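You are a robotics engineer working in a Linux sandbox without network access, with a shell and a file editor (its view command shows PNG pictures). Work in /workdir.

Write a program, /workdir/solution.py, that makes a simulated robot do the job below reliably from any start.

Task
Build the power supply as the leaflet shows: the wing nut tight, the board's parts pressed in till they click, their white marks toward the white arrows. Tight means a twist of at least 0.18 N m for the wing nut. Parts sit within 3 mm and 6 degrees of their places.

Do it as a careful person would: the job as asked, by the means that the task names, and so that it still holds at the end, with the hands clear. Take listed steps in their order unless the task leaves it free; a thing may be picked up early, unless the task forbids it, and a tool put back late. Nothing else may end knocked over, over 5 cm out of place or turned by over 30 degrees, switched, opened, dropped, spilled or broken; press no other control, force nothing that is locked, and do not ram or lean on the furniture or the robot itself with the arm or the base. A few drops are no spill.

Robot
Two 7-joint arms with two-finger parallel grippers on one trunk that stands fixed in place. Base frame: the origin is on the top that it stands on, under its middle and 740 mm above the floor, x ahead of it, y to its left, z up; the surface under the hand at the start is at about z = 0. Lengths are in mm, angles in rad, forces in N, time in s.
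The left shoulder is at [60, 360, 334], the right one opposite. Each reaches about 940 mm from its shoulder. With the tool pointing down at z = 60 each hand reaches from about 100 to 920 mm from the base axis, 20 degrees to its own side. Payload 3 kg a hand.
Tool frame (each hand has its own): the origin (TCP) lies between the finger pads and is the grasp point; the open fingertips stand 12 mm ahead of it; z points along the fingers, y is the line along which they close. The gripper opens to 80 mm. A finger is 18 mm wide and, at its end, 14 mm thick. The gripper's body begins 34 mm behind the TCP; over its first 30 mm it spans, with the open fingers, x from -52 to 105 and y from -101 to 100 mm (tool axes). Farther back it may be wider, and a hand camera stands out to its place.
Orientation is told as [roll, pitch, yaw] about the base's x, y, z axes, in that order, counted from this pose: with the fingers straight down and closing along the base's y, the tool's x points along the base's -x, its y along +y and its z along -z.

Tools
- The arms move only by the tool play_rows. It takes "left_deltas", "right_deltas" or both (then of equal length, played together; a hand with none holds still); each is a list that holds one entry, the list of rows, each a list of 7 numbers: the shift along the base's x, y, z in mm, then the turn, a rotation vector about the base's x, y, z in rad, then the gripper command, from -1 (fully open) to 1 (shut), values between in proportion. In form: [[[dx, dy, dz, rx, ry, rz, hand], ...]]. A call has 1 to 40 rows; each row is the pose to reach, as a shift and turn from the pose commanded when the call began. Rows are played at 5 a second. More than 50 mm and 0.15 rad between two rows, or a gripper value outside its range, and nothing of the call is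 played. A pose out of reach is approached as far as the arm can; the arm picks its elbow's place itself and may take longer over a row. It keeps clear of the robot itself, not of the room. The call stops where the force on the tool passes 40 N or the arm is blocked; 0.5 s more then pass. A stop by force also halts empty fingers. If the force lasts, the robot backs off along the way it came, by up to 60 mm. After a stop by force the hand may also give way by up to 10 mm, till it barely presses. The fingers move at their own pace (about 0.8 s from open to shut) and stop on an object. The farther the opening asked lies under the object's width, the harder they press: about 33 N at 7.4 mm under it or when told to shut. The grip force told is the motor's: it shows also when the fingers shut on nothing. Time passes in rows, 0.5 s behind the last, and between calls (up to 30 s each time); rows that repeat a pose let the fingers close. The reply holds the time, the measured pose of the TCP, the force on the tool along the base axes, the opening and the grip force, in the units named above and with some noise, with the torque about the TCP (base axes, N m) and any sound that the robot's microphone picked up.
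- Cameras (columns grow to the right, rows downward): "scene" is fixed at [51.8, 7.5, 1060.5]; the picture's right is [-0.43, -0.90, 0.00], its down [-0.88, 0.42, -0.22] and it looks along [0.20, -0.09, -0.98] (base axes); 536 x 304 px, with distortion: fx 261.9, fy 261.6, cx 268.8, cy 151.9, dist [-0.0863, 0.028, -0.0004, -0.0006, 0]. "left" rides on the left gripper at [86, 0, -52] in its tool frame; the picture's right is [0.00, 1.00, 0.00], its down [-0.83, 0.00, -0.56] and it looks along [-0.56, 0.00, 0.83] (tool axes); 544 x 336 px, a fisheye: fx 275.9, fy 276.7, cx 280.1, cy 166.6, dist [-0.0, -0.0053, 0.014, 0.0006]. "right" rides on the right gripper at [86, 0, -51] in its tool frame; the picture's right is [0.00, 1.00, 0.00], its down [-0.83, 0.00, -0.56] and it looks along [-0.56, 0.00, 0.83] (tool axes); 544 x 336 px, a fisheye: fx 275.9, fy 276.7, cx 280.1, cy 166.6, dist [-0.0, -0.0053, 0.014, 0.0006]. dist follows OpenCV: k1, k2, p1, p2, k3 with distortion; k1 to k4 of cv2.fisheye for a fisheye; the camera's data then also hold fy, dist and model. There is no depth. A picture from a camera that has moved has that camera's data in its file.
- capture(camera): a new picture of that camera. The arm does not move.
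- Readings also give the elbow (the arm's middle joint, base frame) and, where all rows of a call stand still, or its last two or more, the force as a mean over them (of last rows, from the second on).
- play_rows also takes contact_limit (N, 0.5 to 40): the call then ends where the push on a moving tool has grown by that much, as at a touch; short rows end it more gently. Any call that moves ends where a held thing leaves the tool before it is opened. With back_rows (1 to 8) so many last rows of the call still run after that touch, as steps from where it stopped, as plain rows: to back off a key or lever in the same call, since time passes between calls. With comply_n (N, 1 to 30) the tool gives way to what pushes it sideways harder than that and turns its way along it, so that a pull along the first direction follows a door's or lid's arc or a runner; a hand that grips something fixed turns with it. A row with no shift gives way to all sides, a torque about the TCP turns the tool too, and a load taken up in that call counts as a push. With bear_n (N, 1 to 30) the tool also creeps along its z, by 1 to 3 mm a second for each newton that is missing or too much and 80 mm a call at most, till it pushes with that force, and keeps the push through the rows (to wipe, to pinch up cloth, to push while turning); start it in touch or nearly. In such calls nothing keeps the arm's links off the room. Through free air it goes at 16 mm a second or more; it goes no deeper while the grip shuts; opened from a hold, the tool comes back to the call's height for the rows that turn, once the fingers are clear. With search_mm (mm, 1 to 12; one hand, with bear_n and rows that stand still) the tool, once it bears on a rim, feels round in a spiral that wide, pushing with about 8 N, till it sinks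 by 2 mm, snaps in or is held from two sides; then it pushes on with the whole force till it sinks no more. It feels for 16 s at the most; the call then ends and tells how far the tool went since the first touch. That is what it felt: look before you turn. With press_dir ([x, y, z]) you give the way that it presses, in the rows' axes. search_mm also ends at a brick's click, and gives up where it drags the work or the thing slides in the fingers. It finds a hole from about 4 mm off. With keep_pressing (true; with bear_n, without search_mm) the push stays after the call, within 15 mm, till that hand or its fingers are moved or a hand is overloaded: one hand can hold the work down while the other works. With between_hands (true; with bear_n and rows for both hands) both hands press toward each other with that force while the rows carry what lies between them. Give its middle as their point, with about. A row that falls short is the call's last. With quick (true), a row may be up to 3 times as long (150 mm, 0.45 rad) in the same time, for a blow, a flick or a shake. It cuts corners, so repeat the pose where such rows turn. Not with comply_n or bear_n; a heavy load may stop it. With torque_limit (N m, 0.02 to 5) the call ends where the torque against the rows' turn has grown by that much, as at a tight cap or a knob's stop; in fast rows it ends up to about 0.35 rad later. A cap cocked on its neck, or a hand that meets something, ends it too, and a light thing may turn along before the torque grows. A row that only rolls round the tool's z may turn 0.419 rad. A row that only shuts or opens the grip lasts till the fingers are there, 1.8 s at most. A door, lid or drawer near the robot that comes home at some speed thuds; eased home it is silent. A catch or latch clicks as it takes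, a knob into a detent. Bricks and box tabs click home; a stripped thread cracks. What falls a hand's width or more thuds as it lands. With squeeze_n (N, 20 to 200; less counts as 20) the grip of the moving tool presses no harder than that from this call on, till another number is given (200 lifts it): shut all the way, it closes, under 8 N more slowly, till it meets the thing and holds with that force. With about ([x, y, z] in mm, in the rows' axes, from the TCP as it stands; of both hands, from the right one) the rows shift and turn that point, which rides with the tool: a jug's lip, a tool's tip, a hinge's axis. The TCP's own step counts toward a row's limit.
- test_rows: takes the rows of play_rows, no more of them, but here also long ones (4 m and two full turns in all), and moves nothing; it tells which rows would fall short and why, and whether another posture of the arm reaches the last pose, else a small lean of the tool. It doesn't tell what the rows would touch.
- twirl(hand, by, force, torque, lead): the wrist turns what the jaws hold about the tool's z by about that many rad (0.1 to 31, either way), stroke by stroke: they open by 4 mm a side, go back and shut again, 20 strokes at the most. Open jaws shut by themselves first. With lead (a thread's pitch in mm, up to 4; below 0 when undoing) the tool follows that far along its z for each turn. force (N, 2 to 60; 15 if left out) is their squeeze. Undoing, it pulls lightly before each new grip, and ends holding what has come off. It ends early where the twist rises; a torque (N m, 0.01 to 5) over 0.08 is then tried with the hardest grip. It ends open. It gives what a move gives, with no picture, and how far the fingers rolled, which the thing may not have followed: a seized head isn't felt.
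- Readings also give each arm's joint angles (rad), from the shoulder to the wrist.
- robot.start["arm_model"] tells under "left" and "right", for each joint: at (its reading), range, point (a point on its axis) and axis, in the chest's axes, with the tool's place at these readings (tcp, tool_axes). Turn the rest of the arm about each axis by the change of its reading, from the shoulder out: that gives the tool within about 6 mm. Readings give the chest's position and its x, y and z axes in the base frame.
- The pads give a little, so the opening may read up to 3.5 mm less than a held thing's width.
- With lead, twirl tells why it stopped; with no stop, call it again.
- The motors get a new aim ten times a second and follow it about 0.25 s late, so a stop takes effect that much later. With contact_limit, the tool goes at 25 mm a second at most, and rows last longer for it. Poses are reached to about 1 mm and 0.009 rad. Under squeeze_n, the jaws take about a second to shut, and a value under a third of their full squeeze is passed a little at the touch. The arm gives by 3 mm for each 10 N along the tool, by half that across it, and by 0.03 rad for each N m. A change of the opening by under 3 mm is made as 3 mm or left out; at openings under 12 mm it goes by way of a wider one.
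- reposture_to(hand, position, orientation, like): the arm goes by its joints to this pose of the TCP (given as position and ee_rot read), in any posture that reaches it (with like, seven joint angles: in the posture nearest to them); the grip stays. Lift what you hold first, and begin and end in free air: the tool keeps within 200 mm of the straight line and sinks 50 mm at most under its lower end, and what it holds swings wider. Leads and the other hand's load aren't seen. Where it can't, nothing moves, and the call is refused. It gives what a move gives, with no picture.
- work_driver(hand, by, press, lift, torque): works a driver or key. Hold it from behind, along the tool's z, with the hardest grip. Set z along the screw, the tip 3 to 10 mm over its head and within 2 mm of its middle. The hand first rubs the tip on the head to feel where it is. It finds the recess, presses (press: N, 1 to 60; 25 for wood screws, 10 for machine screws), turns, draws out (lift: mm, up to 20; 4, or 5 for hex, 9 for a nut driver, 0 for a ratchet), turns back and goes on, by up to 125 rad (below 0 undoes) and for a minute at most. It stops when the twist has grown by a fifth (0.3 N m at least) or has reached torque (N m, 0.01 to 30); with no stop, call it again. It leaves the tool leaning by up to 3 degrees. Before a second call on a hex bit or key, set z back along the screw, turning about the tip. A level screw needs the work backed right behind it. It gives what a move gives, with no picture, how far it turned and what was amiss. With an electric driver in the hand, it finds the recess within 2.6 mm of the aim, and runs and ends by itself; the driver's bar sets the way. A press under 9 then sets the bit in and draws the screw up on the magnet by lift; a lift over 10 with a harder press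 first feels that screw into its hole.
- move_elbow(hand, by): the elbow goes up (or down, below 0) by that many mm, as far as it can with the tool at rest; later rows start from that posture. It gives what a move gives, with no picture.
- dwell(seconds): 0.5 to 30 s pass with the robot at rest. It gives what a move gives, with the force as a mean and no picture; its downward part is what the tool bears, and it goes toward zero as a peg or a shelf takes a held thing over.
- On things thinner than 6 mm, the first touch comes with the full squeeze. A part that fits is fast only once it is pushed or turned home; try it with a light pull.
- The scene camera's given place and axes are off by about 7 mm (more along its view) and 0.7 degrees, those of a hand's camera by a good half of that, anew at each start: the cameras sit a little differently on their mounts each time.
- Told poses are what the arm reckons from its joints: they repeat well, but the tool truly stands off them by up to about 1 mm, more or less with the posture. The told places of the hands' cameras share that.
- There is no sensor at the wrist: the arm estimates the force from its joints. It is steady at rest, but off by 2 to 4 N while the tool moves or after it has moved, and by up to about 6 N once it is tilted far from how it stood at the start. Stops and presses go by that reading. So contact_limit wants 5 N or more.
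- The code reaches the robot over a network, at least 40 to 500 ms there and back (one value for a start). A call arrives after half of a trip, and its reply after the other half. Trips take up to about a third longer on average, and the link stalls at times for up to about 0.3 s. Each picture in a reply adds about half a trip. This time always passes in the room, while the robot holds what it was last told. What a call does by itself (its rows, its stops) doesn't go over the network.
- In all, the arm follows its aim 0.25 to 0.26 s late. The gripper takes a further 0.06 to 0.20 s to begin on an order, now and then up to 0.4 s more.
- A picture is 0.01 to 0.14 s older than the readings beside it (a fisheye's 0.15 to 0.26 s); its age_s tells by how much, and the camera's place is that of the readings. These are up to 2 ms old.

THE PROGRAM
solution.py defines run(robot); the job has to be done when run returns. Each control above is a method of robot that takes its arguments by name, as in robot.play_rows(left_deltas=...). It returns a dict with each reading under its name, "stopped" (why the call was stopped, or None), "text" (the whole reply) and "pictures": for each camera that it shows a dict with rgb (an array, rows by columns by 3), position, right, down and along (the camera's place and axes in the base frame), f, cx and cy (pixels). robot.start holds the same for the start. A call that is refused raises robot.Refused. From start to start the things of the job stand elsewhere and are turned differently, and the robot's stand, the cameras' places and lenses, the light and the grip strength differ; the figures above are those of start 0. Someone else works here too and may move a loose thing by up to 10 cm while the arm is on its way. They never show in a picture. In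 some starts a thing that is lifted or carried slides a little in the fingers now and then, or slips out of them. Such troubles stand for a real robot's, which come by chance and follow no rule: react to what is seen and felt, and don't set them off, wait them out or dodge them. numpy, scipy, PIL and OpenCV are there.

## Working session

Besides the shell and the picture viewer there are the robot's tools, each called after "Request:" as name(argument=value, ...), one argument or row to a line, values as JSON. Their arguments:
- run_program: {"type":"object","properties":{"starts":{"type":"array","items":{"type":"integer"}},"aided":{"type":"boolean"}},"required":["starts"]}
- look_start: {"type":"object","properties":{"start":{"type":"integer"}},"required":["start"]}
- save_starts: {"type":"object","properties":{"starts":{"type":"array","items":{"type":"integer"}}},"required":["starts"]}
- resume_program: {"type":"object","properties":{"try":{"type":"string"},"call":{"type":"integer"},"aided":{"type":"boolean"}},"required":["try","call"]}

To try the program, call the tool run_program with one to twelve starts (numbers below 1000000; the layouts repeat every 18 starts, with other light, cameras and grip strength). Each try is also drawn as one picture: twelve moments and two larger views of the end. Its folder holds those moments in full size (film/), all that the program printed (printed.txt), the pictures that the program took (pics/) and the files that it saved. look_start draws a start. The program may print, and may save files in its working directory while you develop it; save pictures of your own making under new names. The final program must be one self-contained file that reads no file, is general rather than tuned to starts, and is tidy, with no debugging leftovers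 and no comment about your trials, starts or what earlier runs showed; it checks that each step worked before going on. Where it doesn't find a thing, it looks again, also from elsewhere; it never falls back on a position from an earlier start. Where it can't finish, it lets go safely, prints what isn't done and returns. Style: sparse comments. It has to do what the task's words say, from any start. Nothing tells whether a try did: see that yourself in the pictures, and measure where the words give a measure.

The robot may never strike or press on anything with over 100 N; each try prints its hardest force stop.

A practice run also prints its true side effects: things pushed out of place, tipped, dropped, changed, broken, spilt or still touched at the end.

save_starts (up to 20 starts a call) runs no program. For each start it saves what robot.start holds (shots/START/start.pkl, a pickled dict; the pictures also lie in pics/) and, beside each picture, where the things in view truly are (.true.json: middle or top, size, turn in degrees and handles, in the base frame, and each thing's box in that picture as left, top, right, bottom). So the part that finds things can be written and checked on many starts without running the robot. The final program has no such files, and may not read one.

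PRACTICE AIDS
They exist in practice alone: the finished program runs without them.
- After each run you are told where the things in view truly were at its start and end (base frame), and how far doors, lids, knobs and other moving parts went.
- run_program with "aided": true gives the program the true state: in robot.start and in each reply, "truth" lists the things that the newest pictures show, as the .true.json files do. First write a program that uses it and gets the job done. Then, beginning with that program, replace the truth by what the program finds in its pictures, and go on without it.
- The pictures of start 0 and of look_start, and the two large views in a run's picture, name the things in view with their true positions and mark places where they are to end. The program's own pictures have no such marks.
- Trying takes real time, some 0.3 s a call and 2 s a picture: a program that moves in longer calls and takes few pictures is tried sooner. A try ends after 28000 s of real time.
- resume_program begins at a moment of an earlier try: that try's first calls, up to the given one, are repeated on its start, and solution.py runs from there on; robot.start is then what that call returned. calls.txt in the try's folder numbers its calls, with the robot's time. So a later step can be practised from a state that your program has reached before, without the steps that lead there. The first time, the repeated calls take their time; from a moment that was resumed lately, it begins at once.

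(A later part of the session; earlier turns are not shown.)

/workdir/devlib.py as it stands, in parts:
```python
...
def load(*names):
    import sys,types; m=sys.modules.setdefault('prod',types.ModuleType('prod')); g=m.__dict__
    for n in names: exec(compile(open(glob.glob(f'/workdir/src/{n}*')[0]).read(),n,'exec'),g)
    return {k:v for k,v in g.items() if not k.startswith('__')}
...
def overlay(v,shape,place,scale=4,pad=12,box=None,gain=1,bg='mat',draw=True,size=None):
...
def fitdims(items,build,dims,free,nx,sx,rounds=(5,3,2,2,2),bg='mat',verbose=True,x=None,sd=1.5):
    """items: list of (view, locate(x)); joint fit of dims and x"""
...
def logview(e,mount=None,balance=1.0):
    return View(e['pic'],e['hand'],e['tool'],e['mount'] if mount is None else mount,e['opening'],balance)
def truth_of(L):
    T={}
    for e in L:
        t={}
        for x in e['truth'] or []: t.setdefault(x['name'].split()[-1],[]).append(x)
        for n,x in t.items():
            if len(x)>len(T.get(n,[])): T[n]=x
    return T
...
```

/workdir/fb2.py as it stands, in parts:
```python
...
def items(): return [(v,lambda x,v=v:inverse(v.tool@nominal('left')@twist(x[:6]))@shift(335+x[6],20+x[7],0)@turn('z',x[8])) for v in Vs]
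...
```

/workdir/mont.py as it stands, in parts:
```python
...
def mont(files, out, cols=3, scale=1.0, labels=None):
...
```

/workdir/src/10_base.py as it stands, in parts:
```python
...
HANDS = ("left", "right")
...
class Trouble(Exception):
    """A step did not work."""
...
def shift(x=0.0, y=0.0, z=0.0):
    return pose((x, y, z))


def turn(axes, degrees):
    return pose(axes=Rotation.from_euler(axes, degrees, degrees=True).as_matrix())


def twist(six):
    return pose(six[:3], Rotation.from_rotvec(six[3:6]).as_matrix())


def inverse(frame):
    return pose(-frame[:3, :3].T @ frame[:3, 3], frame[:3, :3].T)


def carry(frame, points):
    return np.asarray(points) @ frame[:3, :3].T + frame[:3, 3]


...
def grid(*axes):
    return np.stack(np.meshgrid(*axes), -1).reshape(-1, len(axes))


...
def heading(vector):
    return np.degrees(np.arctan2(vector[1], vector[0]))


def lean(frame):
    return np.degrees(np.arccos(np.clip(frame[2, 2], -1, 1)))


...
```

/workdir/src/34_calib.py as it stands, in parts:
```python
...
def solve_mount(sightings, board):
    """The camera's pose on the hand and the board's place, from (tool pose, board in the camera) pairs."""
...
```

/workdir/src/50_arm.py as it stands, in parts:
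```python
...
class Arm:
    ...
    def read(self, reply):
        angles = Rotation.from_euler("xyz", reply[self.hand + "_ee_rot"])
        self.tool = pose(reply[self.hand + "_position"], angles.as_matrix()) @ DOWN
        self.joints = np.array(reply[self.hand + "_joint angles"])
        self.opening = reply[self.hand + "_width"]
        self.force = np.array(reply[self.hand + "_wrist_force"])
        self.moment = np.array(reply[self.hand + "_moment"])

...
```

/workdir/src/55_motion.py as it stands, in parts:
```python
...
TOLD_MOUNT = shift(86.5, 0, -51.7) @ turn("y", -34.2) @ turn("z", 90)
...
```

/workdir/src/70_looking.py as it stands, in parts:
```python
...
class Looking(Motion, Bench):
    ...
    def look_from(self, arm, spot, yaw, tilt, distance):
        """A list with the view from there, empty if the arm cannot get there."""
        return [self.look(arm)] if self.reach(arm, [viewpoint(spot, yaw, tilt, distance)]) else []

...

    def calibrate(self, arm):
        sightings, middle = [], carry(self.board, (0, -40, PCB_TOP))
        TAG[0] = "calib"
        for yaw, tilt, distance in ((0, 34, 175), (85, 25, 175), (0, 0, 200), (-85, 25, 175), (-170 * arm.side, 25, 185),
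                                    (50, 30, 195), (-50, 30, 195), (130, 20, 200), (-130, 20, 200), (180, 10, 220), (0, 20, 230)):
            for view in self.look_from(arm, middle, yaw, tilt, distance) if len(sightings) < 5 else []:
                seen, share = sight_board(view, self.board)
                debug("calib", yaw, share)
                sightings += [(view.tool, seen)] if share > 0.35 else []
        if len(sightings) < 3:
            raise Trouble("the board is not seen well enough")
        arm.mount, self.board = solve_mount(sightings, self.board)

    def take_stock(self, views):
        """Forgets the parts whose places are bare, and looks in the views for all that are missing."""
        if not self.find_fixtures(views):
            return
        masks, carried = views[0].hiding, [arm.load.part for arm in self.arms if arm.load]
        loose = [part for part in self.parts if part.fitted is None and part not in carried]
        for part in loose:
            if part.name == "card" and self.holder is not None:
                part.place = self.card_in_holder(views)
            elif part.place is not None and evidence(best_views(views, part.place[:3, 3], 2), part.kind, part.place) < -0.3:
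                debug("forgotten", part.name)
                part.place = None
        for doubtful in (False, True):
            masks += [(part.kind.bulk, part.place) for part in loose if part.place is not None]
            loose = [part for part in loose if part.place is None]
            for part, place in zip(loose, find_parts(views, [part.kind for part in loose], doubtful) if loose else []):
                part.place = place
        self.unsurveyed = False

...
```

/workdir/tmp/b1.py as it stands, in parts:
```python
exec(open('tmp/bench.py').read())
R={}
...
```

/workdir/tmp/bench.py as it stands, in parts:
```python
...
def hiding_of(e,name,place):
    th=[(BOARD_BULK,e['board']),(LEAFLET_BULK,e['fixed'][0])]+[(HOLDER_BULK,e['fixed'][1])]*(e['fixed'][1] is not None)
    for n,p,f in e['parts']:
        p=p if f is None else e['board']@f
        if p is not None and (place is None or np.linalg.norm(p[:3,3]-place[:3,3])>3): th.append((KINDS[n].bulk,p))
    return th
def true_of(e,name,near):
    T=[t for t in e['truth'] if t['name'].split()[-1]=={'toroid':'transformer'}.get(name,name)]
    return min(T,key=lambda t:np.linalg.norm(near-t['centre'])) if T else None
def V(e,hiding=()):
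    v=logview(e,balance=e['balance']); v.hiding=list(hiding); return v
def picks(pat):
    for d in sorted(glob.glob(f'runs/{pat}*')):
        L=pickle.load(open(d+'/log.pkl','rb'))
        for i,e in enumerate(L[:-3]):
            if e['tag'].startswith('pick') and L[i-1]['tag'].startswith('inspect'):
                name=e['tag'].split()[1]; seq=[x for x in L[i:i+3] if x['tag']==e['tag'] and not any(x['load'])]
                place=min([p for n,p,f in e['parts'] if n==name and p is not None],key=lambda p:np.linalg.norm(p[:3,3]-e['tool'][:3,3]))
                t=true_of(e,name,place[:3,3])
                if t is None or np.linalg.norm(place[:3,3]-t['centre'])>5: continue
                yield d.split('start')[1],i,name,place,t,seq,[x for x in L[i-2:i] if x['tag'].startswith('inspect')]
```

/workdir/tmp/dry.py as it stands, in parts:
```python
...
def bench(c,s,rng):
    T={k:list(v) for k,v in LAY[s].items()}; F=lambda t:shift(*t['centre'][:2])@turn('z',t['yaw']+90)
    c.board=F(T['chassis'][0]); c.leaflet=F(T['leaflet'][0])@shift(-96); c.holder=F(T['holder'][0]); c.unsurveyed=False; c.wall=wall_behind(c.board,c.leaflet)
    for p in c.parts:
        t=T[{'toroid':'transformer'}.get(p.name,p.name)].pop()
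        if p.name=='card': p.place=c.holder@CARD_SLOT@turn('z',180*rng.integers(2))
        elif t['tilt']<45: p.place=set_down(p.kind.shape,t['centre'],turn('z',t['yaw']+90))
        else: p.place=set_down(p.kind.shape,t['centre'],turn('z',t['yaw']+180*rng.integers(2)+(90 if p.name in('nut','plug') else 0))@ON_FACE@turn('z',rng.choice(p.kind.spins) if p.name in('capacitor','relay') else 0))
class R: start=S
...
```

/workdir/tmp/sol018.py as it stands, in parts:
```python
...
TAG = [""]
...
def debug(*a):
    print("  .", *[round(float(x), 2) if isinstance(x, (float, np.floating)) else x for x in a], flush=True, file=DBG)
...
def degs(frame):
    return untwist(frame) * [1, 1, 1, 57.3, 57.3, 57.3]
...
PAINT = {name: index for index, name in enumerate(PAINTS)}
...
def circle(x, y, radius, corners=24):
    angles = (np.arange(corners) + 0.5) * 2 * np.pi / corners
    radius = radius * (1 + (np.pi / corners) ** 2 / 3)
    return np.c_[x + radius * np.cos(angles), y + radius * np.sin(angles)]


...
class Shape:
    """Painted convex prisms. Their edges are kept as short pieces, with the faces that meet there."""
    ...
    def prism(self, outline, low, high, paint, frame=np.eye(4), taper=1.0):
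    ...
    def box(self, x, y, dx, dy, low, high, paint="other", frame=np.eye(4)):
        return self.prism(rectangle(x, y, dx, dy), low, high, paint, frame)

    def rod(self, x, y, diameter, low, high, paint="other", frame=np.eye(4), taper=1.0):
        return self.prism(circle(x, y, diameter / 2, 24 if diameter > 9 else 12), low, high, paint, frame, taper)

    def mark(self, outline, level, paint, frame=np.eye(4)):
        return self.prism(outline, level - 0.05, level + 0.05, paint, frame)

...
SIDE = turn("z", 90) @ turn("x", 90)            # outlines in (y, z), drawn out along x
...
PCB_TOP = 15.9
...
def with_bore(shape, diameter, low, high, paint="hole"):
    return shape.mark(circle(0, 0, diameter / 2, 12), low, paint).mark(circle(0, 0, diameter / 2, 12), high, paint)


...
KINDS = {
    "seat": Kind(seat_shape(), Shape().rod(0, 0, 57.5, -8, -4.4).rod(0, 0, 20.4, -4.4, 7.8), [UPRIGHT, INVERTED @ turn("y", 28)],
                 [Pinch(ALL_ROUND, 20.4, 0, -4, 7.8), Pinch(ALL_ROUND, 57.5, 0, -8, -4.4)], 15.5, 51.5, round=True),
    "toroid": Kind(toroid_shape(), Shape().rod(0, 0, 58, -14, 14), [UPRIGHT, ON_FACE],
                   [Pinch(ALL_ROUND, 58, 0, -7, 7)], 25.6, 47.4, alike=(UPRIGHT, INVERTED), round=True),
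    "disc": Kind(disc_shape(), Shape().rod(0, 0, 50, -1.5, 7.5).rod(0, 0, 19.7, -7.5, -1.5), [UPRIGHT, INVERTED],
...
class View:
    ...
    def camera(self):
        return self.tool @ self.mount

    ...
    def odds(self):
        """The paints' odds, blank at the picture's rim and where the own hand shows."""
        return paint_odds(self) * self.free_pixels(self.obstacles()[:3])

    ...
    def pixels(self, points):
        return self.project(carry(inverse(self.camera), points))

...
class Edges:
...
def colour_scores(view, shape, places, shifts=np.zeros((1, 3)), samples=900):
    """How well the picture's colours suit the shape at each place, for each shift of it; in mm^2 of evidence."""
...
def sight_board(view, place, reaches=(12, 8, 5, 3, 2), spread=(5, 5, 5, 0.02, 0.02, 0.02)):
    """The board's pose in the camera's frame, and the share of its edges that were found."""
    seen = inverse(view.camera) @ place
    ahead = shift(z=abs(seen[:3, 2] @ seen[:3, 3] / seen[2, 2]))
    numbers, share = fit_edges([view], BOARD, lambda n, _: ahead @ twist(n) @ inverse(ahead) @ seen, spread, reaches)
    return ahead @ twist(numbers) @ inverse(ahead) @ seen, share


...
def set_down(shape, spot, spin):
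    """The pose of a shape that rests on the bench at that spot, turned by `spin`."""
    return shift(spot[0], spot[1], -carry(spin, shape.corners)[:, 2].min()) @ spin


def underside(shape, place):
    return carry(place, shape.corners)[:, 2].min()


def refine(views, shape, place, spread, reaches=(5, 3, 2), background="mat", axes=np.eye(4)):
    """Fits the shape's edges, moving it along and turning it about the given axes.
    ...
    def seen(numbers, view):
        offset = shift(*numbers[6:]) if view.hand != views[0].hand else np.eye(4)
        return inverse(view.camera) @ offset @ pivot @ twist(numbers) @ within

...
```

```bash
cd /workdir && grep -h calib runs/027_start2/dbg.txt | tr '\n' ' '; cat > tmp/b2.py <<'E'
exec(open('tmp/bench.py').read())
for d in sorted(glob.glob('runs/027*')):
    L=pickle.load(open(d+'/log.pkl','rb')); T=truth_of(L); print(d,T['chassis'][0]['centre'],T['nut'][0]['size'])
    for h in HANDS:
        E=[e for e in L if e['hand']==h and e['tag']=='calib']; M=[e for e in L if e['hand']==h][-1]['mount']
        B=[e for e in L if e['tag'].startswith('insp')][0]['board']; out=[]
        for e in E:
            v=logview(e,M,e['balance']); seen,sh=sight_board(v,B); mid=shift(0,-45,16); out.append(f"{degs(inverse(B@mid)@v.camera@seen@mid).round(1)}{sh:.2f}".replace('  ',' '))
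        print(' ',h,degs(inverse(TOLD_MOUNT)@M),B[:3,3],'\n    ',' '.join(out) if d[-1] in '2' else '')
E
python tmp/b2.py
```

```text
  . calib 85 0.66   . calib 0 0.92   . calib -85 0.95   . calib 170.0 0.36   . calib -130 0.48   . calib 0 0.89   . calib 85 0.94   . calib 0 0.91   . calib -85 0.88   . calib -170.0 0.88 runs/027_start0 [385.0, -80.0, 30.0] [34.0, 14.0, 17.0]
  left [ 2.54  4.82  0.01  0.22 -0.13  0.38] [385.03 -79.27  -0.37] 
     
  right [  1.81   2.17 -10.31  -0.34  -0.14  -0.02] [385.03 -79.27  -0.37] 
     
runs/027_start11 [285.0, 20.0, 30.0] [34.0, 14.0, 17.0]
  left [ 0.05 -0.26  6.72 -0.18 -0.34  0.23] [284.86  20.25  -0.02] 
     
  right [ 3.94  0.68 -2.56  0.3  -0.4  -0.  ] [284.86  20.25  -0.02] 
     
runs/027_start2 [285.0, -80.0, 30.0] [34.0, 14.0, 17.0]
  left [ 2.39  0.1  -4.81  0.4  -0.66 -0.01] [281.47 -83.48   0.  ] 
     [4.1 3.9 0.1 0. 0.2 0.2]0.89 [ 3.8 3.6 0.3 -0.1 -0.1 0.3]0.94 [ 3.8 3.6 -0.2 0. -0.1 0.3]0.91 [ 3.9 3.6 0.2 0.1 -0.  0.4]0.87 [ 4.  3.8 0. -0.1 0.2 0.4]0.88
  right [ 1.72  4.35  4.72  0.31 -0.19 -0.06] [281.47 -83.48   0.  ] 
     [ 6.2 0.6 3.5 -0.3 -0.2 -0.2]0.95 [ 2.6 1.2 4.4 -0.2 0.3 -0. ]0.92 [ 1.7 6.5 3.2 0.3 0.2 -0.2]0.95 [ 7.6 5.  3.3 0.2 -0.3 -0.2]0.93 [ 4.4 7.3 3.3 0.4 -0. -0.2]0.89
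runs/027_start3 [335.0, 20.0, 30.0] [34.0, 14.0, 17.0]
  left [ 1.3   3.26 -0.75 -0.15 -0.07  0.56] [335.5   20.42  -0.11] 
     
  right [-3.46  4.34 -2.53 -0.06  0.28  0.09] [335.5   20.42  -0.11] 
     
runs/027_start5 [385.0, -30.0, 30.0] [34.0, 14.0, 17.0]
  left [ 1.03 -1.56  9.21  0.07  0.5  -0.11] [385.43 -30.25   0.31] 
     
  right [ 3.31 -0.93 -3.88 -0.    0.03  0.3 ] [385.43 -30.25   0.31] 
     
runs/027_start8 [285.0, 20.0, 30.0] [34.0, 14.0, 17.0]
  left [-0.29  3.11  7.13  0.42  0.16  0.36] [284.33  21.41  -0.52] 
     
  right [ 0.52 -4.53  1.45 -0.58  0.03  0.26] [284.33  21.41  -0.52] 
     
```

```bash
cd /workdir && python - <<'E'
p='src/34_calib.py'; s=open(p).read()
s+='''

def fit_mount(views, board):
    """The same from the views of one hand. Views that fit badly are left out until the others have helped them."""
    for least in (0.9, 0.8, 0.8):
        found = [(view.tool, *sight_board(view, board)) for view in views]
        best = max(share for _, _, share in found)
        sightings = [(tool, seen) for tool, seen, share in found if share > max(least * best, 0.45)]
        debug("mount", [round(share, 2) for _, _, share in found])
        if sightings:
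            mount, board = solve_mount(sightings, board)
            for view in views:
                view.mount = mount
    return len(sightings), board
'''
open(p,'w').write(s)
p='src/70_looking.py'; s=open(p).read()
i=s.index("    def calibrate"); j=s.index("    def take_stock")
s=s[:i]+'''    def calibrate(self, arm):
        views, middle = [], carry(self.board, (0, -40, PCB_TOP))
        TAG[0] = "calib"
        for yaw, tilt, distance in ((0, 34, 175), (85, 25, 175), (0, 0, 200), (-85, 25, 175), (-170 * arm.side, 25, 185),
                                    (50, 30, 195), (-50, 30, 195), (130, 20, 200), (-130, 20, 200), (180, 10, 220), (0, 20, 230)):
            fresh = self.look_from(arm, middle, yaw, tilt, distance)
            views += fresh
            if fresh and len(views) >= 5:
                count, board = fit_mount(views, self.board)
                if count >= 4:
                    arm.mount, self.board = views[0].mount, board
                    return
        raise Trouble("the board is not seen well enough")

'''+s[j:]
open(p,'w').write(s)
E
cat > tmp/b3.py <<'E'
exec(open('tmp/bench.py').read())
import time
prod.debug=lambda *a:print('   ',*a[1:],end='') if verbose else 0
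rng=np.random.default_rng(0)
for d in sorted(glob.glob('runs/027*')):
    L=pickle.load(open(d+'/log.pkl','rb')); T=truth_of(L); M={}
    for h in HANDS:
        E=[e for e in L if e['hand']==h and e['tag']=='calib']; out=[]
        for k in range(3):
            verbose=False; B=E[0]['board'] if k==0 else E[0]['board']@shift(*rng.normal(0,4,2))@turn('z',rng.normal(0,1))
            Vs=[logview(e,TOLD_MOUNT,e['balance']) for e in E]; n,b=fit_mount(Vs,B); out.append((n,degs(inverse(TOLD_MOUNT)@Vs[0].mount)[:3].round(1),b[:3,3].round(1)))
            if k==0: M[h]=Vs[0].mount
        print(d[-2:],h,*out)
    if d.endswith('t2'):
        for e in L: e['mount']=M[e['hand']]
        pickle.dump(L,open(d+'/log.pkl','wb'))
E
python tmp/b3.py | sed 's/array//g;s/  */ /g'
```

```text
t0 left (5, ([2.5, 4.8, 0.1]), ([385. , -79.3, -0.4])) (5, ([2.5, 4.8, 0.1]), ([385. , -79.3, -0.4])) (5, ([2.5, 4.8, 0.1]), ([385. , -79.3, -0.4]))
t0 right (5, ([ 1.8, 2. , -9.9]), ([383.8, -79.3, -0.8])) (5, ([ 1.8, 2. , -9.9]), ([383.8, -79.3, -0.8])) (5, ([ 1.8, 2. , -10. ]), ([383.8, -79.3, -0.7]))
11 left (5, ([ 0.1, -0.3, 6.7]), ([284.9, 20.2, -0. ])) (5, ([ 0.1, -0.3, 6.8]), ([284.9, 20.2, -0.1])) (5, ([ 0.1, -0.3, 6.7]), ([284.9, 20.2, -0. ]))
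11 right (5, ([ 4. , 0.7, -2.6]), ([285.3, 20.5, 0. ])) (5, ([ 4. , 0.7, -2.6]), ([285.3, 20.5, 0. ])) (5, ([ 4. , 0.7, -2.6]), ([285.3, 20.5, 0. ]))
t2 left (5, ([ 2.4, 0.1, -4.8]), ([285.2, -79.8, 0.1])) (5, ([ 2.4, 0.1, -4.8]), ([285.2, -79.8, 0.1])) (5, ([ 2.4, 0.1, -4.8]), ([285.2, -79.8, 0.1]))
t2 right (5, ([3.2, 5. , 8.6]), ([285.8, -79.9, 0.3])) (5, ([3.2, 5. , 8.6]), ([285.8, -79.9, 0.4])) (5, ([3.2, 5. , 8.6]), ([285.8, -79.9, 0.4]))
t3 left (5, ([ 1.3, 3.3, -0.8]), ([335.5, 20.4, -0. ])) (5, ([ 1.3, 3.3, -0.8]), ([335.5, 20.4, -0. ])) (5, ([ 1.3, 3.3, -0.8]), ([335.5, 20.4, 0. ]))
t3 right (5, ([-3.4, 4.3, -2.3]), ([334.9, 19.8, -0.4])) (5, ([-3.4, 4.3, -2.3]), ([334.9, 19.8, -0.4])) (5, ([-3.4, 4.3, -2.3]), ([334.9, 19.8, -0.4]))
t5 left (5, ([ 1. , -1.4, 8.9]), ([385.4, -30.2, 0.7])) (5, ([ 1. , -1.4, 9. ]), ([385.4, -30.2, 0.6])) (5, ([ 1. , -1.4, 8.9]), ([385.4, -30.2, 0.7]))
t5 right (5, ([ 3.3, -0.9, -3.9]), ([384.4, -29.3, 0.1])) (5, ([ 3.3, -0.9, -3.9]), ([384.4, -29.3, 0.1])) (5, ([ 3.3, -0.9, -3.9]), ([384.4, -29.3, 0.1]))
t8 left (5, ([-0.3, 2.9, 7.6]), ([284.3, 21.4, -1. ])) (5, ([-0.3, 2.9, 7.6]), ([284.3, 21.4, -1. ])) (5, ([-0.3, 2.9, 7.6]), ([284.3, 21.4, -1. ]))
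t8 right (5, ([ 0.5, -4.6, 1.6]), ([285.6, 20.2, -0.4])) (5, ([ 0.5, -4.6, 1.6]), ([285.6, 20.2, -0.4])) (5, ([ 0.5, -4.6, 1.6]), ([285.6, 20.2, -0.3]))
```

```bash
cd /workdir && sed -n '/== knob/,/== plug/p' runs/027_start3/dbg.txt | grep -v "choice\|board\|^  . [0-9]" | cut -c1-200 | tail -17; cat > tmp/idx.py <<'E'
import pickle,sys
L=pickle.load(open(f'runs/{sys.argv[1]}/log.pkl','rb'))
I=[str(i) for i,e in enumerate(L) if sys.argv[2] in e['tag']]
print(','.join(eval('I['+sys.argv[3]+']')))
E
python show.py 027_start3 $(python tmp/idx.py 027_start3 knob -12:) 50
```

```text
  . close_in 28 0.87 2.53 [ 0.16 -0.06 -0.25  0.04  0.46  0.68] (array([ 0.07, -0.48, -0.3 ]), 170.0, 0)
  . marks [-0.   -0.    0.23]
  . close_in 0 0.76 2.42 [-0.15 -0.03  0.14 -0.18  0.74 -0.29] (array([ 0.07, -0.34, -0.16]), 170.0, 0)
  . marks [-0.    0.   -0.03]
  . close_in None 0.61 1.84 [-0.62 -0.09 -0.49 -0.02  0.58 -0.31] (array([ 0.08,  0.31, -0.62]), 170.0, 0)
  . marks [-0.  -0.   0.3]
  . grip 23.2 23.5 [-0.88 -0.2   0.16 -0.19 -0.65  0.45] 43.0
  . load 23.2 0.84 0.84  [-0.4   0.04  0.13] 0.24 [-0.94  0.03  0.51] 0.4 (array([-0.15,  0.85, -0.64]), 170.0, 0)
  . load 22.9 0.67 0.67  [-0.46  0.03  0.49] 1.35 [-0.98  0.04  0.88] 1.44 (array([-1.8 ,  0.13, -1.21]), -71.0, 2)
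  . load 22.9 0.66 0.66  [ 0.01 -0.03  0.14] 0.22 [-0.   -0.03  0.15] 0.3 (array([-1.85, -0.31, -1.61]), -70.0, 1)
  . touch 10.68 [-0.73 -0.43] [-1.9 -0.6  2.6] ["stopped in row 6 (right hand): the force on the tool changed by as much as was asked; the commanded pose now lies on the row's line, as far along as t"
  . HEARD ['heard: snap']
  . press -1.43 [-0.71 -0.13] [-6.1 -9.1 30.4] 22.9 ['heard: snap']
  . astray None 8.52 0.11 [-0.45  0.75  1.1   2.58 -1.37  0.67 -1.3 ]
  . relieve [-4.5 -1.8  0.8]
  . fitted 0.67 1.75 [  -0.17    0.02   -1.24 -178.68  -18.88    1.73] (array([-0.66,  0.26,  0.6 ]), -70.0, 0)
  . == plug 2102 2592.2
```

View /workdir/tmp/a.png

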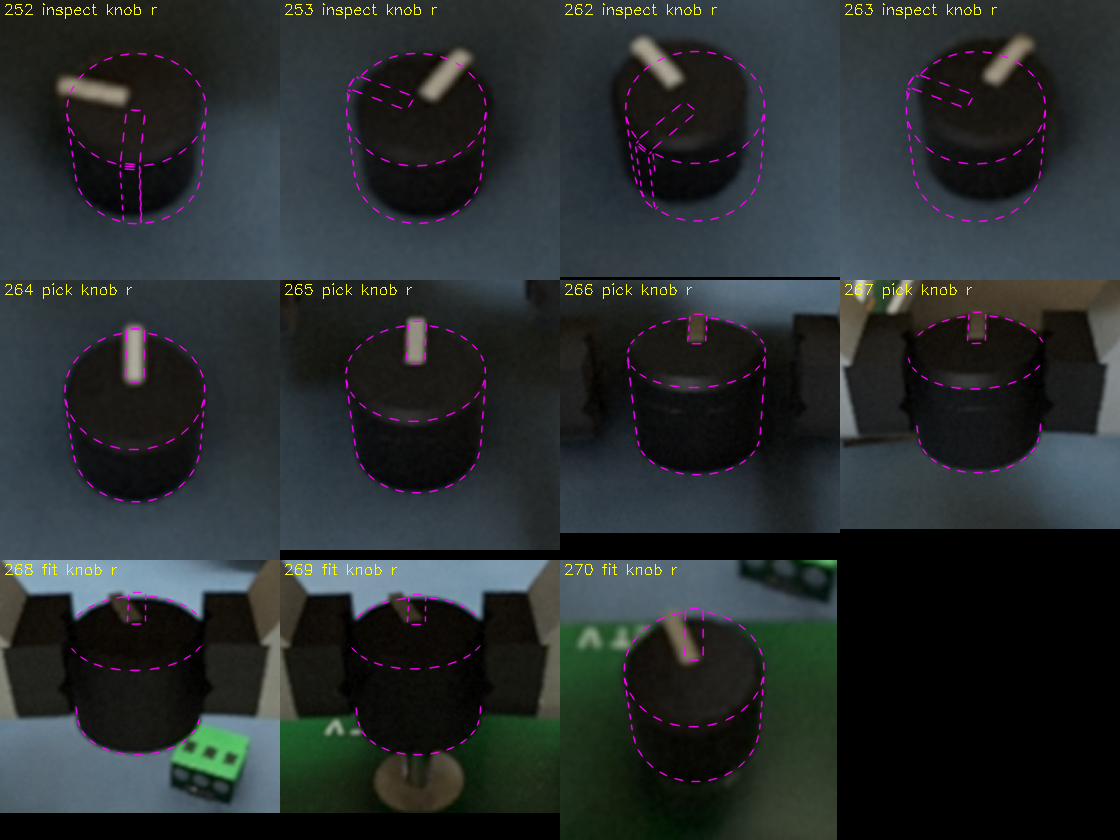

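```bash
cd /workdir && cat > tmp/b4.py <<'E'
exec(open('tmp/bench.py').read())
for d in sorted(glob.glob('runs/027*'))+sorted(glob.glob('runs/018*')):
    L=pickle.load(open(d+'/log.pkl','rb')); out=[]; last=None
    for i,e in enumerate(L):
        hi=HANDS.index(e['hand']); l=e['load'][hi]
        if l and l[0] in('knob','capacitor'):
            P=e['tool']@l[1]; t=true_of(e,l[0],P[:3,3])
            if t and t['tilt']<8:
                inhand=(t['yaw']+90-heading(e['tool'][:,0])+180)%360-180
                out.append(('\n  '+l[0][:4] if last!=l[0] or i-li>3 else '')+f" {i}{e['tag'][0]}:{inhand:.0f}/{(heading(P[:,0])-t['yaw']-90+180)%360-180:+.0f}/{e['opening']}"); last=l[0]; li=i
    print(d,''.join(out))
E
python tmp/b4.py
```

```text
runs/027_start0 
  capa 349f:95/-2/24.1 350f:95/-2/24.1
  capa 393f:153/+3/23.3 394f:153/+3/23.3
  knob 449p:101/-105/22.9
  knob 457p:-60/+72/22.9
runs/027_start11 
  capa 117f:-29/-0/23.8 118f:-29/-0/23.8
  capa 133f:-58/+1/23.8 134f:-58/+1/23.8
  knob 227p:-144/+1/23.1
  knob 233p:1/-0/23.1
  knob 239p:-27/+1/22.9
  knob 245p:-16/-0/22.9
  knob 251p:99/-4/23.1 252f:100/-4/23.1 253f:99/-4/23.1
runs/027_start2 
  capa 125f:180/-7/24.0 126f:180/-7/24.0
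  capa 139f:63/-1/23.6 140f:63/-0/23.6
  knob 279p:-134/-2/23.1
  knob 292e:-133/+37/23.1
  knob 305e:47/+68/23.1
  knob 334f:52/-7/23.0 335f:51/-7/23.0
runs/027_start3 
  capa 89p:-119/-4/23.9 90f:-119/-3/23.9 91f:-119/-3/23.9
  capa 114f:-129/-3/23.9 115f:-129/-3/23.9
  knob 267p:-0/+1/23.2 268f:20/-19/22.9 269f:21/-20/22.9
runs/027_start5 
  capa 70f:-60/+1/23.8 71f:-60/+1/23.8
  capa 133f:168/+4/23.8 134f:168/+4/23.8
  knob 287p:-87/+1/23.2
  knob 293p:-112/+5/22.9 294f:-111/+4/22.9 295f:-111/+4/22.9
runs/027_start8 
  capa 705f:10/-1/23.8 706f:10/-1/23.8
  knob 780p:-120/+147/22.8
  knob 793f:-123/+5/23.1 794f:-123/+5/23.1
runs/018_start1 
runs/018_start14 
runs/018_start2 
runs/018_start3 
  capa 130f:-62/+1/23.6 131f:-62/+1/23.6
  knob 289p:-1/+1/23.2 290f:-0/+1/23.2 291f:0/-0/23.2
runs/018_start5 
  capa 144f:-60/+0/23.8 145f:-60/+0/23.8
  capa 171f:-99/+0/23.8 172f:-99/+0/23.8
  knob 307p:-65/+0/22.9
  knob 313p:-129/+128/23.2
  knob 324f:-130/+4/23.2 325f:-130/+4/23.2
runs/018_start8 
```

```bash
cd /workdir && cat >> tmp/bench.py <<'E'
def upright_held(pats=('027','018')):
    for d in sum([sorted(glob.glob(f'runs/{p}*')) for p in pats],[]):
        L=pickle.load(open(d+'/log.pkl','rb'))
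        for i,e in enumerate(L):
            l=e['load'][HANDS.index(e['hand'])]
            if l and l[0] in('knob','capacitor') and e['tag'][0] in 'fp' and L[i-1]['tag'][:3]!='fit':
                P=e['tool']@l[1]; t=true_of(e,l[0],P[:3,3])
                if t and t['tilt']<8 and lean(P)<10:
                    yield d[-9:].replace('_start','/'),i,e,l[0],P@turn('z',t['yaw']+90-heading(P[:,0])),t
E
cat > tmp/b5.py <<'E'
exec(open('tmp/bench.py').read())
ims=[];lab=[]
for d,i,e,name,P,t in upright_held():
    v=V(e); k=KINDS[name]
    f,sh=refine([v],k.shape,P,(.3,.2,1.5,.01,.03,.1),(4,3,2),'other',v.tool)
    a=(heading(P[:,0])-heading(v.tool[:,0])+180)%360-180; err=heading((inverse(P)@f)[:,0])
    f0,_=refine([v],k.shape,P,(.3,.2,1.5,.01,.03,.001),(4,3,2),'other',v.tool); S=inverse(v.camera)@f0
    ims.append(overlay(v,k.shape,S,pad=0,box=grid([-17,17],[-17,17],[0])@S[:3,:3]+(0,0,6*(name!='knob')),size=230,gain=1.8)); lab.append(f'{d} {i} a{a:.0f} e{err:.1f}')
o=np.argsort([l.split()[0] for l in lab],kind='stable'); mont([ims[k] for k in o][:30],'tmp/a.png',6,labels=[lab[k] for k in o][:30])
E
python tmp/b5.py
```

```text
(no output)
```

View /workdir/tmp/a.png

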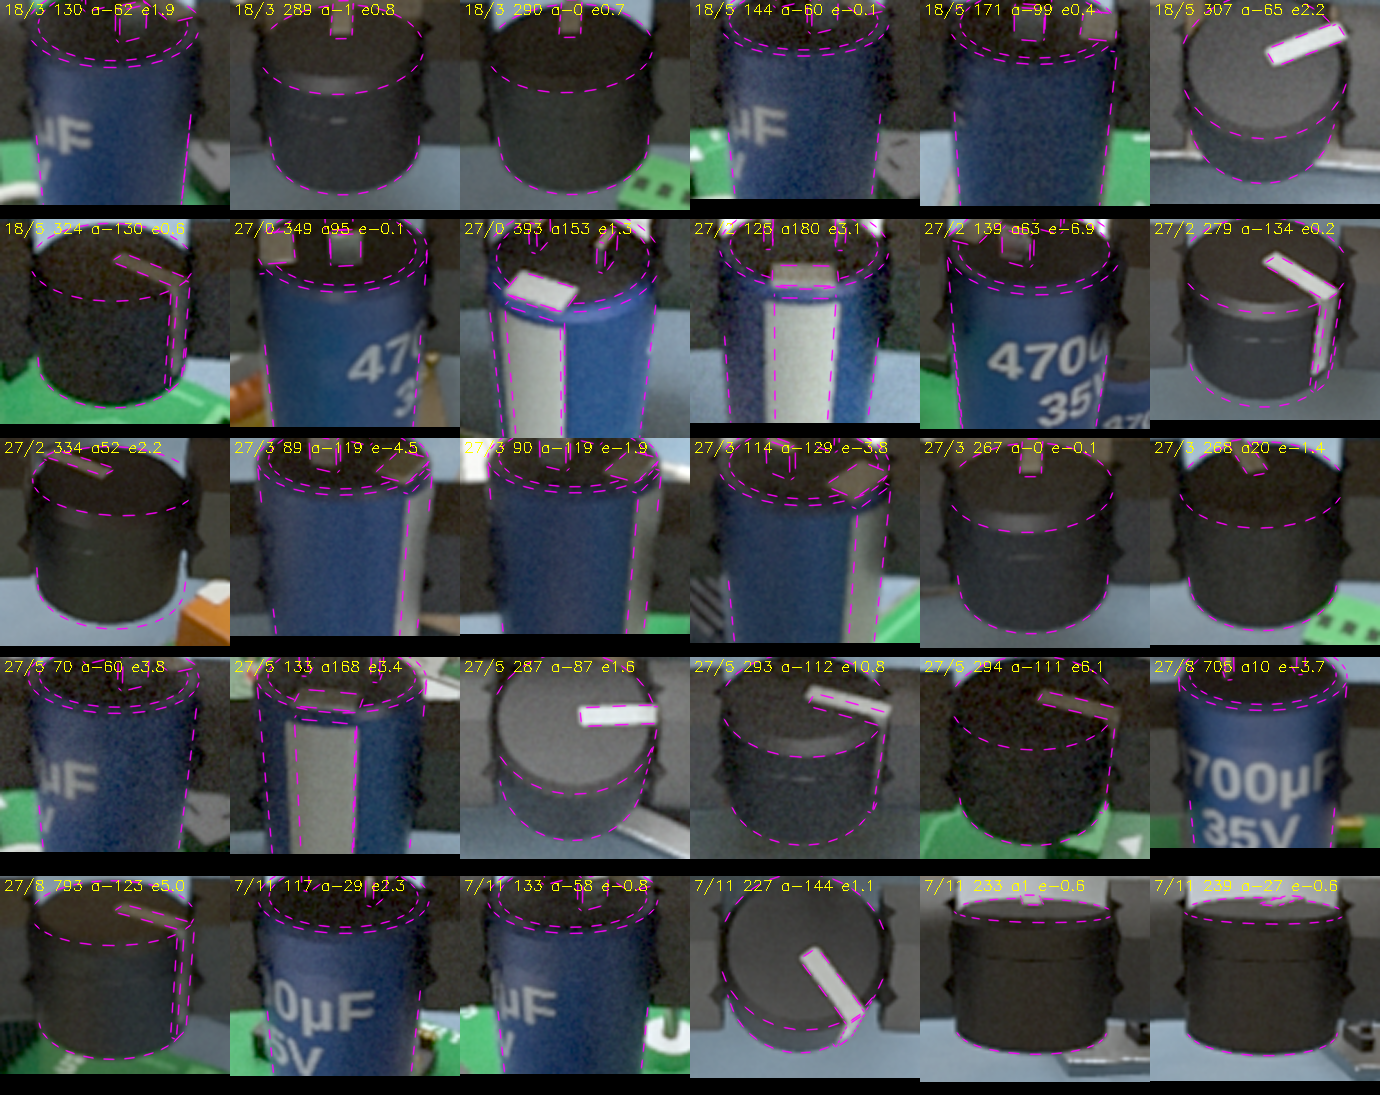

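```bash
cd /workdir && cat > tmp/b6.py <<'E'
exec(open('tmp/bench.py').read())
for d in sorted(glob.glob('runs/018*')):
    L=pickle.load(open(d+'/log.pkl','rb')); M={}
    for h in HANDS:
        E=[e for e in L if e['hand']==h and e['tag']=='calib']; Vs=[logview(e,TOLD_MOUNT,e['balance']) for e in E]; fit_mount(Vs,E[0]['board']); M[h]=Vs[0].mount
    for e in L: e['mount']=M[e['hand']]
    pickle.dump(L,open(d+'/log.pkl','wb'))
S=[x for p in ('027','018') for x in picks(p)]
S=[(s,i,n,p,t,[{k:v for k,v in e.items()} for e in seq],ins) for s,i,n,p,t,seq,ins in S]
pickle.dump(S,open('tmp/picks.pkl','wb'))
import collections; print(collections.Counter(x[2] for x in S))
E
python tmp/b6.py; cat > tmp/fs.py <<'E'
exec(open('tmp/bench.py').read())
S=pickle.load(open('tmp/picks.pkl','rb'))
def fit_shape(name,build,dims,free,most=12,show=None,cond=lambda p,t:True,rounds=(4,3,2,2,1.5)):
    seqs=[x for x in S if x[2]==name and len(x[5])==3 and cond(x[3],x[4])]; by={}
    for x in seqs: by.setdefault(x[0],[]).append(x)
    seqs=[x for k in range(9) for v in by.values() for x in v[k:k+1]][:most]; items=[]
    for k,(s,i,n,p,t,seq,ins) in enumerate(seqs):
        Vs=[V(e,hiding_of(e,n,p)) for e in ins+seq if e['hand']==seq[0]['hand']]
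        p=refine(Vs,build(**dims),p,(2,2,1,.05,.05,.1),(6,4,2))[0]
        items+=[(v,lambda x,v=v,p=p,k=k:inverse(v.camera)@p@twist(x[6*k:6*k+6])) for v in Vs]
    dims,x=fitdims(items,build,dims,free,6*len(seqs),[1,1,1,.05,.05,.05]*len(seqs),rounds,verbose=True,sd=1)
    print('z',np.round([underside(build(**dims),items[j][0].camera@items[j][1](x)) for j in range(0,len(items),5)],1))
    if show:
        sh=build(**dims); I=items[:show] if isinstance(show,int) else [items[j] for j in show]
        mont([overlay(v,sh,l(x),pad=5,size=270,gain=1.6) for v,l in I],'tmp/a.png',5)
    return dims
E
cat > tmp/f1.py <<'E'
exec(open('tmp/fs.py').read())
def nut(d=12.8,lo=-8.4,hi=.6,b=5.9,t=1.1,y0=5.8,z0=-7.7,y1=11.6,z1=-5.9,y2=17.1,z2=1.4,y3=16.1,z3=8.4,y4=11.1,z4=7.2,y5=5.8,z5=0,tp=1):
    s=with_bore(Shape(3).rod(0,0,d,lo,hi,'brass',taper=tp),b,lo,hi,'other'); w=np.array([(y0,z0),(y1,z1),(y2,z2),(y3,z3),(y4,z4),(y5,z5)])
    return s.prism(w,-t,t,'brass',SIDE).prism(w*(-1,1),-t,t,'brass',SIDE)
D=dict(zip(nut.__code__.co_varnames,nut.__defaults__))
fit_shape('nut',nut,D,[k for k in D if k not in('lo','y0','y5','tp')],14,10)
E
python tmp/f1.py | tail -3
```

```text
Counter({'nut': 65, 'capacitor': 36, 'disc': 25, 'knob': 15, 'fuse': 13, 'seat': 12, 'toroid': 12, 'sink': 10, 'card': 9, 'relay': 8, 'plug': 8})
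rms 0.429 share 0.78 4856
d=13.63, hi=0.56, b=6.71, t=1.47, z0=-8.06, y1=11.24, z1=-6.11, y2=16.93, z2=0.63, y3=16.79, z3=7.55, y4=11.95, z4=8.26, z5=0.85
z [ 0.1  0.   0.2  0.3 -0.   2.2 -0.1 -0.2 -0.4 -0.1 -0.1  0.1  0.  -0.1]
```

View /workdir/tmp/a.png

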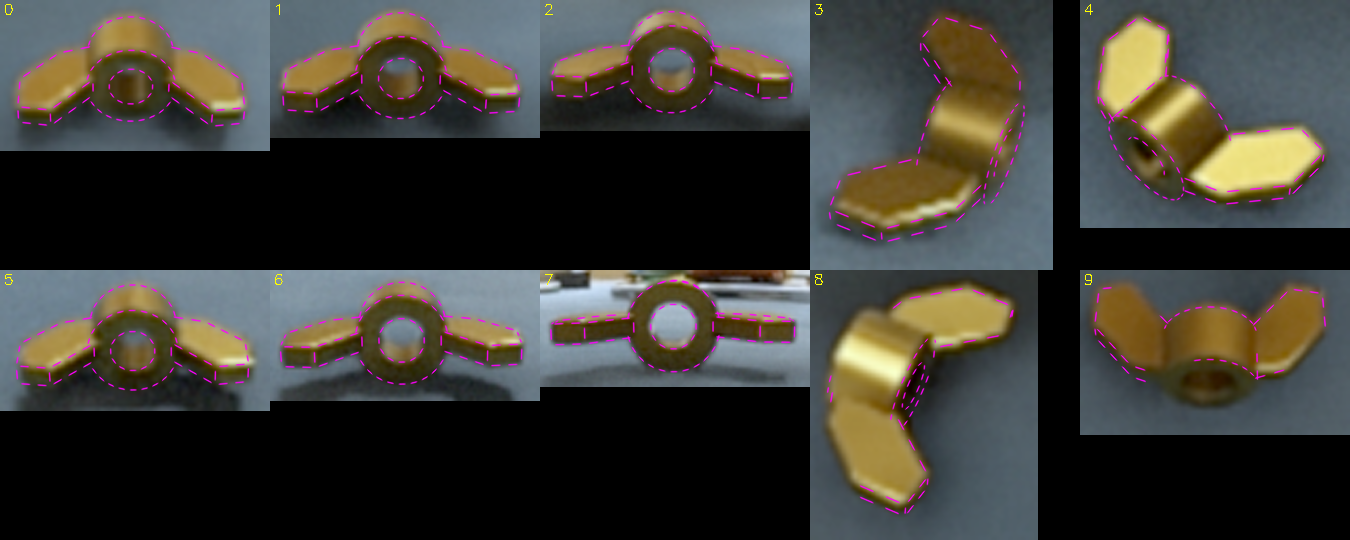

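```bash
cd /workdir && cat > tmp/f2.py <<'E'
exec(open('tmp/fs.py').read())
def run(name,f,fixed,**k):
    D=dict(zip(f.__code__.co_varnames,f.__defaults__)); import io,contextlib; b=io.StringIO()
    with contextlib.redirect_stdout(b): fit_shape(name,f,D,[x for x in D if x not in fixed],**k)
    print(name,*b.getvalue().splitlines()[-3:],sep='\n')
def nut(d=13.6,lo=-8.4,hi=.56,b=6.7,t=1.47,y0=5.8,z0=-8.1,y1=11.2,z1=-6.1,y2=16.9,z2=.6,y3=16.9,z3=6.5,y6=14,z6=8.5,y4=11,z4=7.5,y5=5.8,z5=.8):
    s=with_bore(Shape(3).rod(0,0,d,lo,hi,'brass'),b,lo,hi,'other'); w=np.array([(y0,z0),(y1,z1),(y2,z2),(y3,z3),(y6,z6),(y4,z4),(y5,z5)])
    return s.prism(w,-t,t,'brass',SIDE).prism(w*(-1,1),-t,t,'brass',SIDE)
def cap(d=23.9,lo=-23.2,hi=18.4,w=10,sl=-22.2,sh=17,r=10.4,px=-9.2,pdx=4.9,pdy=8.6,pz=18.7,ly=5,ldx=4,ldy=1.2,lz=23.4):
    s=Shape().rod(0,0,d,lo,hi,'blue'); a=np.arcsin(w/24.2)*np.linspace(-1,1,3)
    s.prism(np.c_[-np.cos(a),np.sin(a)]*(d/2+.25),sl,sh,'white')
    s.mark(circle(0,0,r),hi,'black').box(px,0,pdx,pdy,hi,pz+.3,'white')
    return s.box(0,ly,ldx,ldy,hi,lz,'steel').box(0,-ly,ldx,ldy,hi,lz,'steel')
def knob(d=23.5,lo=-9.6,hi=9.3,tp=1.,x0=-1.,x1=-12.2,w=3.1,mz=9.9,sx=-12.4,sl=-8.5,mid=8.,tp2=.95):
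    s=Shape().rod(0,0,d,lo,mid,'black',taper=tp).rod(0,0,d*tp,mid,hi,'black',taper=tp2).mark(circle(0,0,3.4,12),lo,'hole')
    return s.box((x0+x1)/2,0,x0-x1,w,hi,mz,'white').box(sx+.6,0,1.2,w,sl,hi,'white')
def knob(d=23.5,lo=-9.6,hi=9.3,x0=-1.,x1=-12.2,w=3.1,mz=9.9,sx=-12.4,sl=-8.5):
    s=Shape().rod(0,0,d,lo,hi,'black').mark(circle(0,0,3.4,12),lo,'hole')
    return s.box((x0+x1)/2,0,x0-x1,w,hi-.3,mz,'white').box(sx+.6,0,1.2,w,sl,hi,'white')
def disc(d=50.1,a=-1.5,hi=7.5,d2=19.7,lo=-7.5,b=6.4):
    return with_bore(Shape().rod(0,0,d,a,hi,'grey').rod(0,0,d2,lo,a,'grey'),b,lo,hi)
for n in sys.argv[1:]:
    if n=='nut': run('nut',nut,('lo','y0','y5'),most=14)
    if n=='cap': run('capacitor',cap,('lo',),most=16,show=15)
    if n=='knob': run('knob',knob,('lo',),most=12,show=15)
    if n=='disc': run('disc',disc,('lo',),most=9,show=5)
E
python tmp/f2.py nut disc & python tmp/f2.py cap; wait; cp tmp/a.png tmp/cap.png; python tmp/f2.py knob
```

```text
capacitor
rms 0.449 share 0.66 5905
d=24.49, hi=18.14, w=9.95, sl=-21.95, sh=16.15, r=11.39, px=-9.05, pdx=5.02, pdy=9.15(±0.2), pz=18.06, ly=5.14, ldx=4.31, ldy=0.14, lz=23.36
z [-0.5  0.2  0.8  0.2 -0.3 -1.3 -0.8 -0.1 -0.5  0.4 -0.1 -0.8  0.1  0.5 -1.5 -1.2]
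nut
rms 0.42 share 0.75 3863
d=13.64, hi=0.57, b=6.73, t=1.48, z0=-8.11, y1=10.92, z1=-6.28, y2=17.15(±0.7), z2=0.34(±0.8), y3=16.84(±0.9), z3=6.65(±0.5), y6=12.37, z6=8.62, y4=12.31, z4=8.62, z5=0.97
z [-0.1 -0.   0.2  0.4 -0.1  2.2 -0.1 -0.4 -0.5 -0.3 -0.2 -0.  -0.1 -0.1]
disc
rms 0.345 share 0.88 3234
d=49.82, a=-0.92(±0.3), hi=7.58(±0.3), d2=19.70(±1.0), b=6.43
z [-1.   0.1  0.1  0.1 -0.5  0.4  0.6 -0.4]
knob
rms 0.361 share 0.76 3130
d=23.73, hi=8.34, x0=-0.95, x1=-12.41, w=2.93, mz=9.94, sx=-12.91, sl=-6.13(±0.2)
z [-2.  -1.3 -1.2  0.6 -0.9  0.5 -0.5 -1.4 -0.2 -1.1 -1.4 -0.2]
```

View /workdir/tmp/a.png

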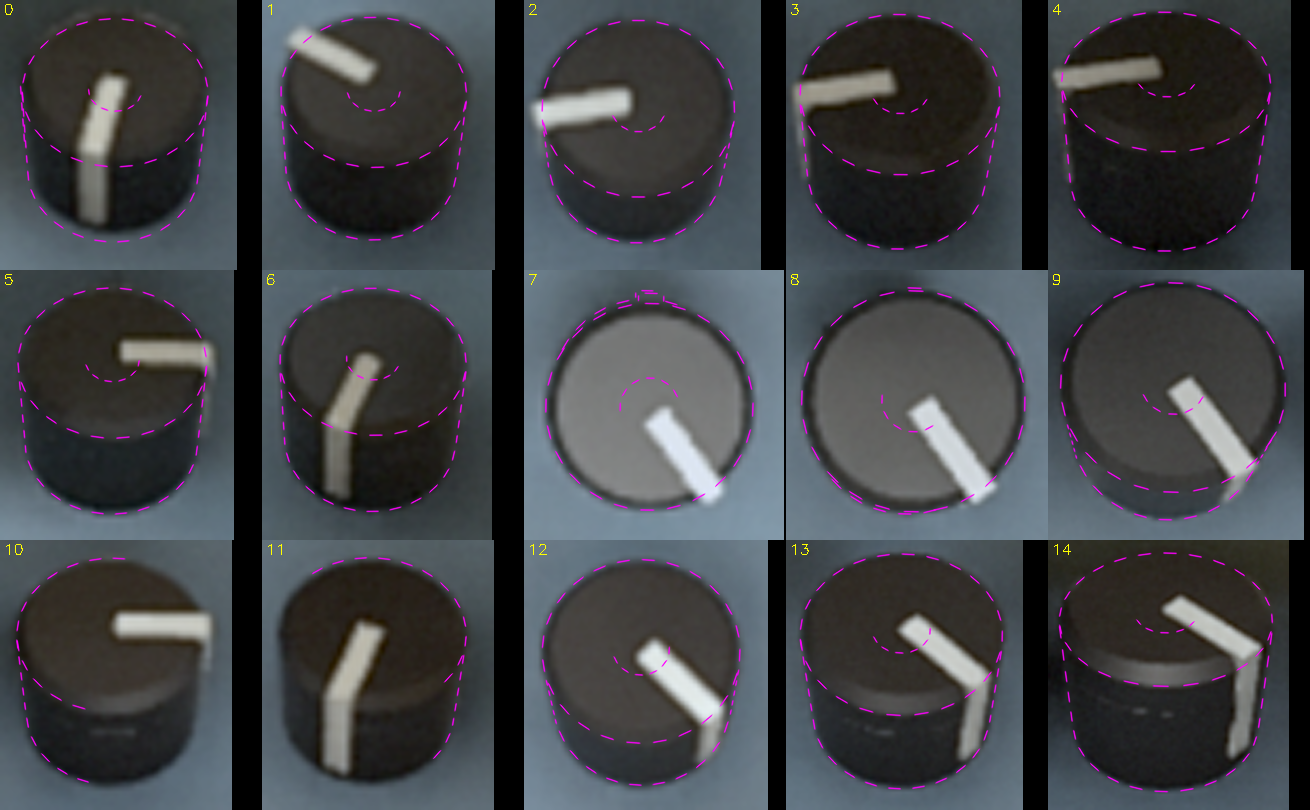

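```bash
cd /workdir && cat > tmp/b7.py <<'E'
exec(open('tmp/fs.py').read())
prod.debug=print
for s,i,n,p,t,seq,ins in S:
    if n=='knob' and t['tilt']<5:
        k=KINDS[n]; Vs=[V(e,hiding_of(e,n,p)) for e in ins]
        G=[end@turn('z',a) for end in k.ends for a in k.spins]; P=set_down(k.shape,p[:2,3],np.eye(4))
        sc=sum(colour_scores(v,k.shape,[P@g for g in G],samples=2500)[:,0] for v in Vs)/len(Vs)
        T=set_down(k.shape,p[:2,3],turn('z',t['yaw']+90)); px=Vs[0].pixels(carry(T,[[-6,0,9.8],[4,0,9.3]])).round().astype(int)
        print(s,i,round(lean(p)),'up',sc[:36].max().round(),'inv',sc[36:].max().round(),[Vs[0].rgb[y,x].round() for x,y in px],[Vs[0].odds[[PAINT['white'],PAINT['black'],PAINT['hole']],y,x].round(1) for x,y in px])
E
python tmp/b7.py | sed 's/array//g;s/, dtype=float32//g;s/  */ /g'
```

```text
0 446 180 up 1231.0 inv 1236.0 [([167., 166., 148.]), ([21., 19., 16.])] [([ 3. , 0.4, -3. ]), ([-2.6, 3. , 3. ])]
0 454 0 up 217.0 inv 221.0 [([104., 97., 78.]), ([11., 9., 6.])] [([ 1.4, 1.6, -0.7]), ([-1.9, 1.4, 3. ])]
11 224 179 up 1159.0 inv 1231.0 [([121., 118., 103.]), ([16., 14., 12.])] [([ 2.3, 1.3, -2.4]), ([-2.3, 2.4, 3. ])]
11 230 180 up 1171.0 inv 1230.0 [([112., 104., 85.]), ([13., 11., 7.])] [([ 2.2, 1.3, -1.5]), ([-1.7, 1.7, 3. ])]
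11 236 180 up 1155.0 inv 1218.0 [([114., 106., 89.]), ([13., 9., 5.])] [([ 2.2, 1.3, -1.5]), ([-1.7, 1.5, 3. ])]
11 242 180 up 1191.0 inv 1212.0 [([115., 108., 90.]), ([14., 12., 8.])] [([ 2.2, 1.4, -2.1]), ([-1.9, 1.9, 3. ])]
11 248 180 up 1228.0 inv 1287.0 [([104., 96., 76.]), ([13., 12., 7.])] [([ 1.7, 1.5, -1. ]), ([-1.3, 1.4, 3. ])]
2 276 180 up 255.0 inv 263.0 [([26., 19., 9.]), ([20., 17., 12.])] [([-0.7, 2. , 2.8]), ([-2. , 2.7, 3. ])]
3 264 0 up 224.0 inv 230.0 [([150., 142., 126.]), ([18., 16., 13.])] [([ 2.8, 0.7, -3. ]), ([-2.3, 2.6, 3. ])]
5 284 180 up 1029.0 inv 1025.0 [([127., 122., 105.]), ([18., 15., 13.])] [([ 2.5, 1.1, -2.6]), ([-2.3, 2.4, 3. ])]
5 290 180 up 1205.0 inv 1217.0 [([131., 125., 106.]), ([19., 14., 10.])] [([ 2.5, 1. , -2.7]), ([-2. , 2.5, 3. ])]
8 777 0 up 1298.0 inv 1298.0 [([137., 129., 111.]), ([21., 17., 15.])] [([ 2.7, 0.8, -2.3]), ([-2.3, 2.8, 3. ])]
3 286 0 up 1293.0 inv 1241.0 [([155., 149., 132.]), ([19., 15., 14.])] [([ 2.9, 0.6, -3. ]), ([-2.3, 2.6, 3. ])]
5 304 180 up 1240.0 inv 1292.0 [([135., 133., 117.]), ([20., 18., 14.])] [([ 2.7, 1. , -2.8]), ([-2.3, 2.8, 3. ])]
5 310 180 up 1150.0 inv 1180.0 [([129., 123., 105.]), ([15., 11., 7.])] [([ 2.6, 0.9, -2.1]), ([-2.1, 2.2, 3. ])]
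```

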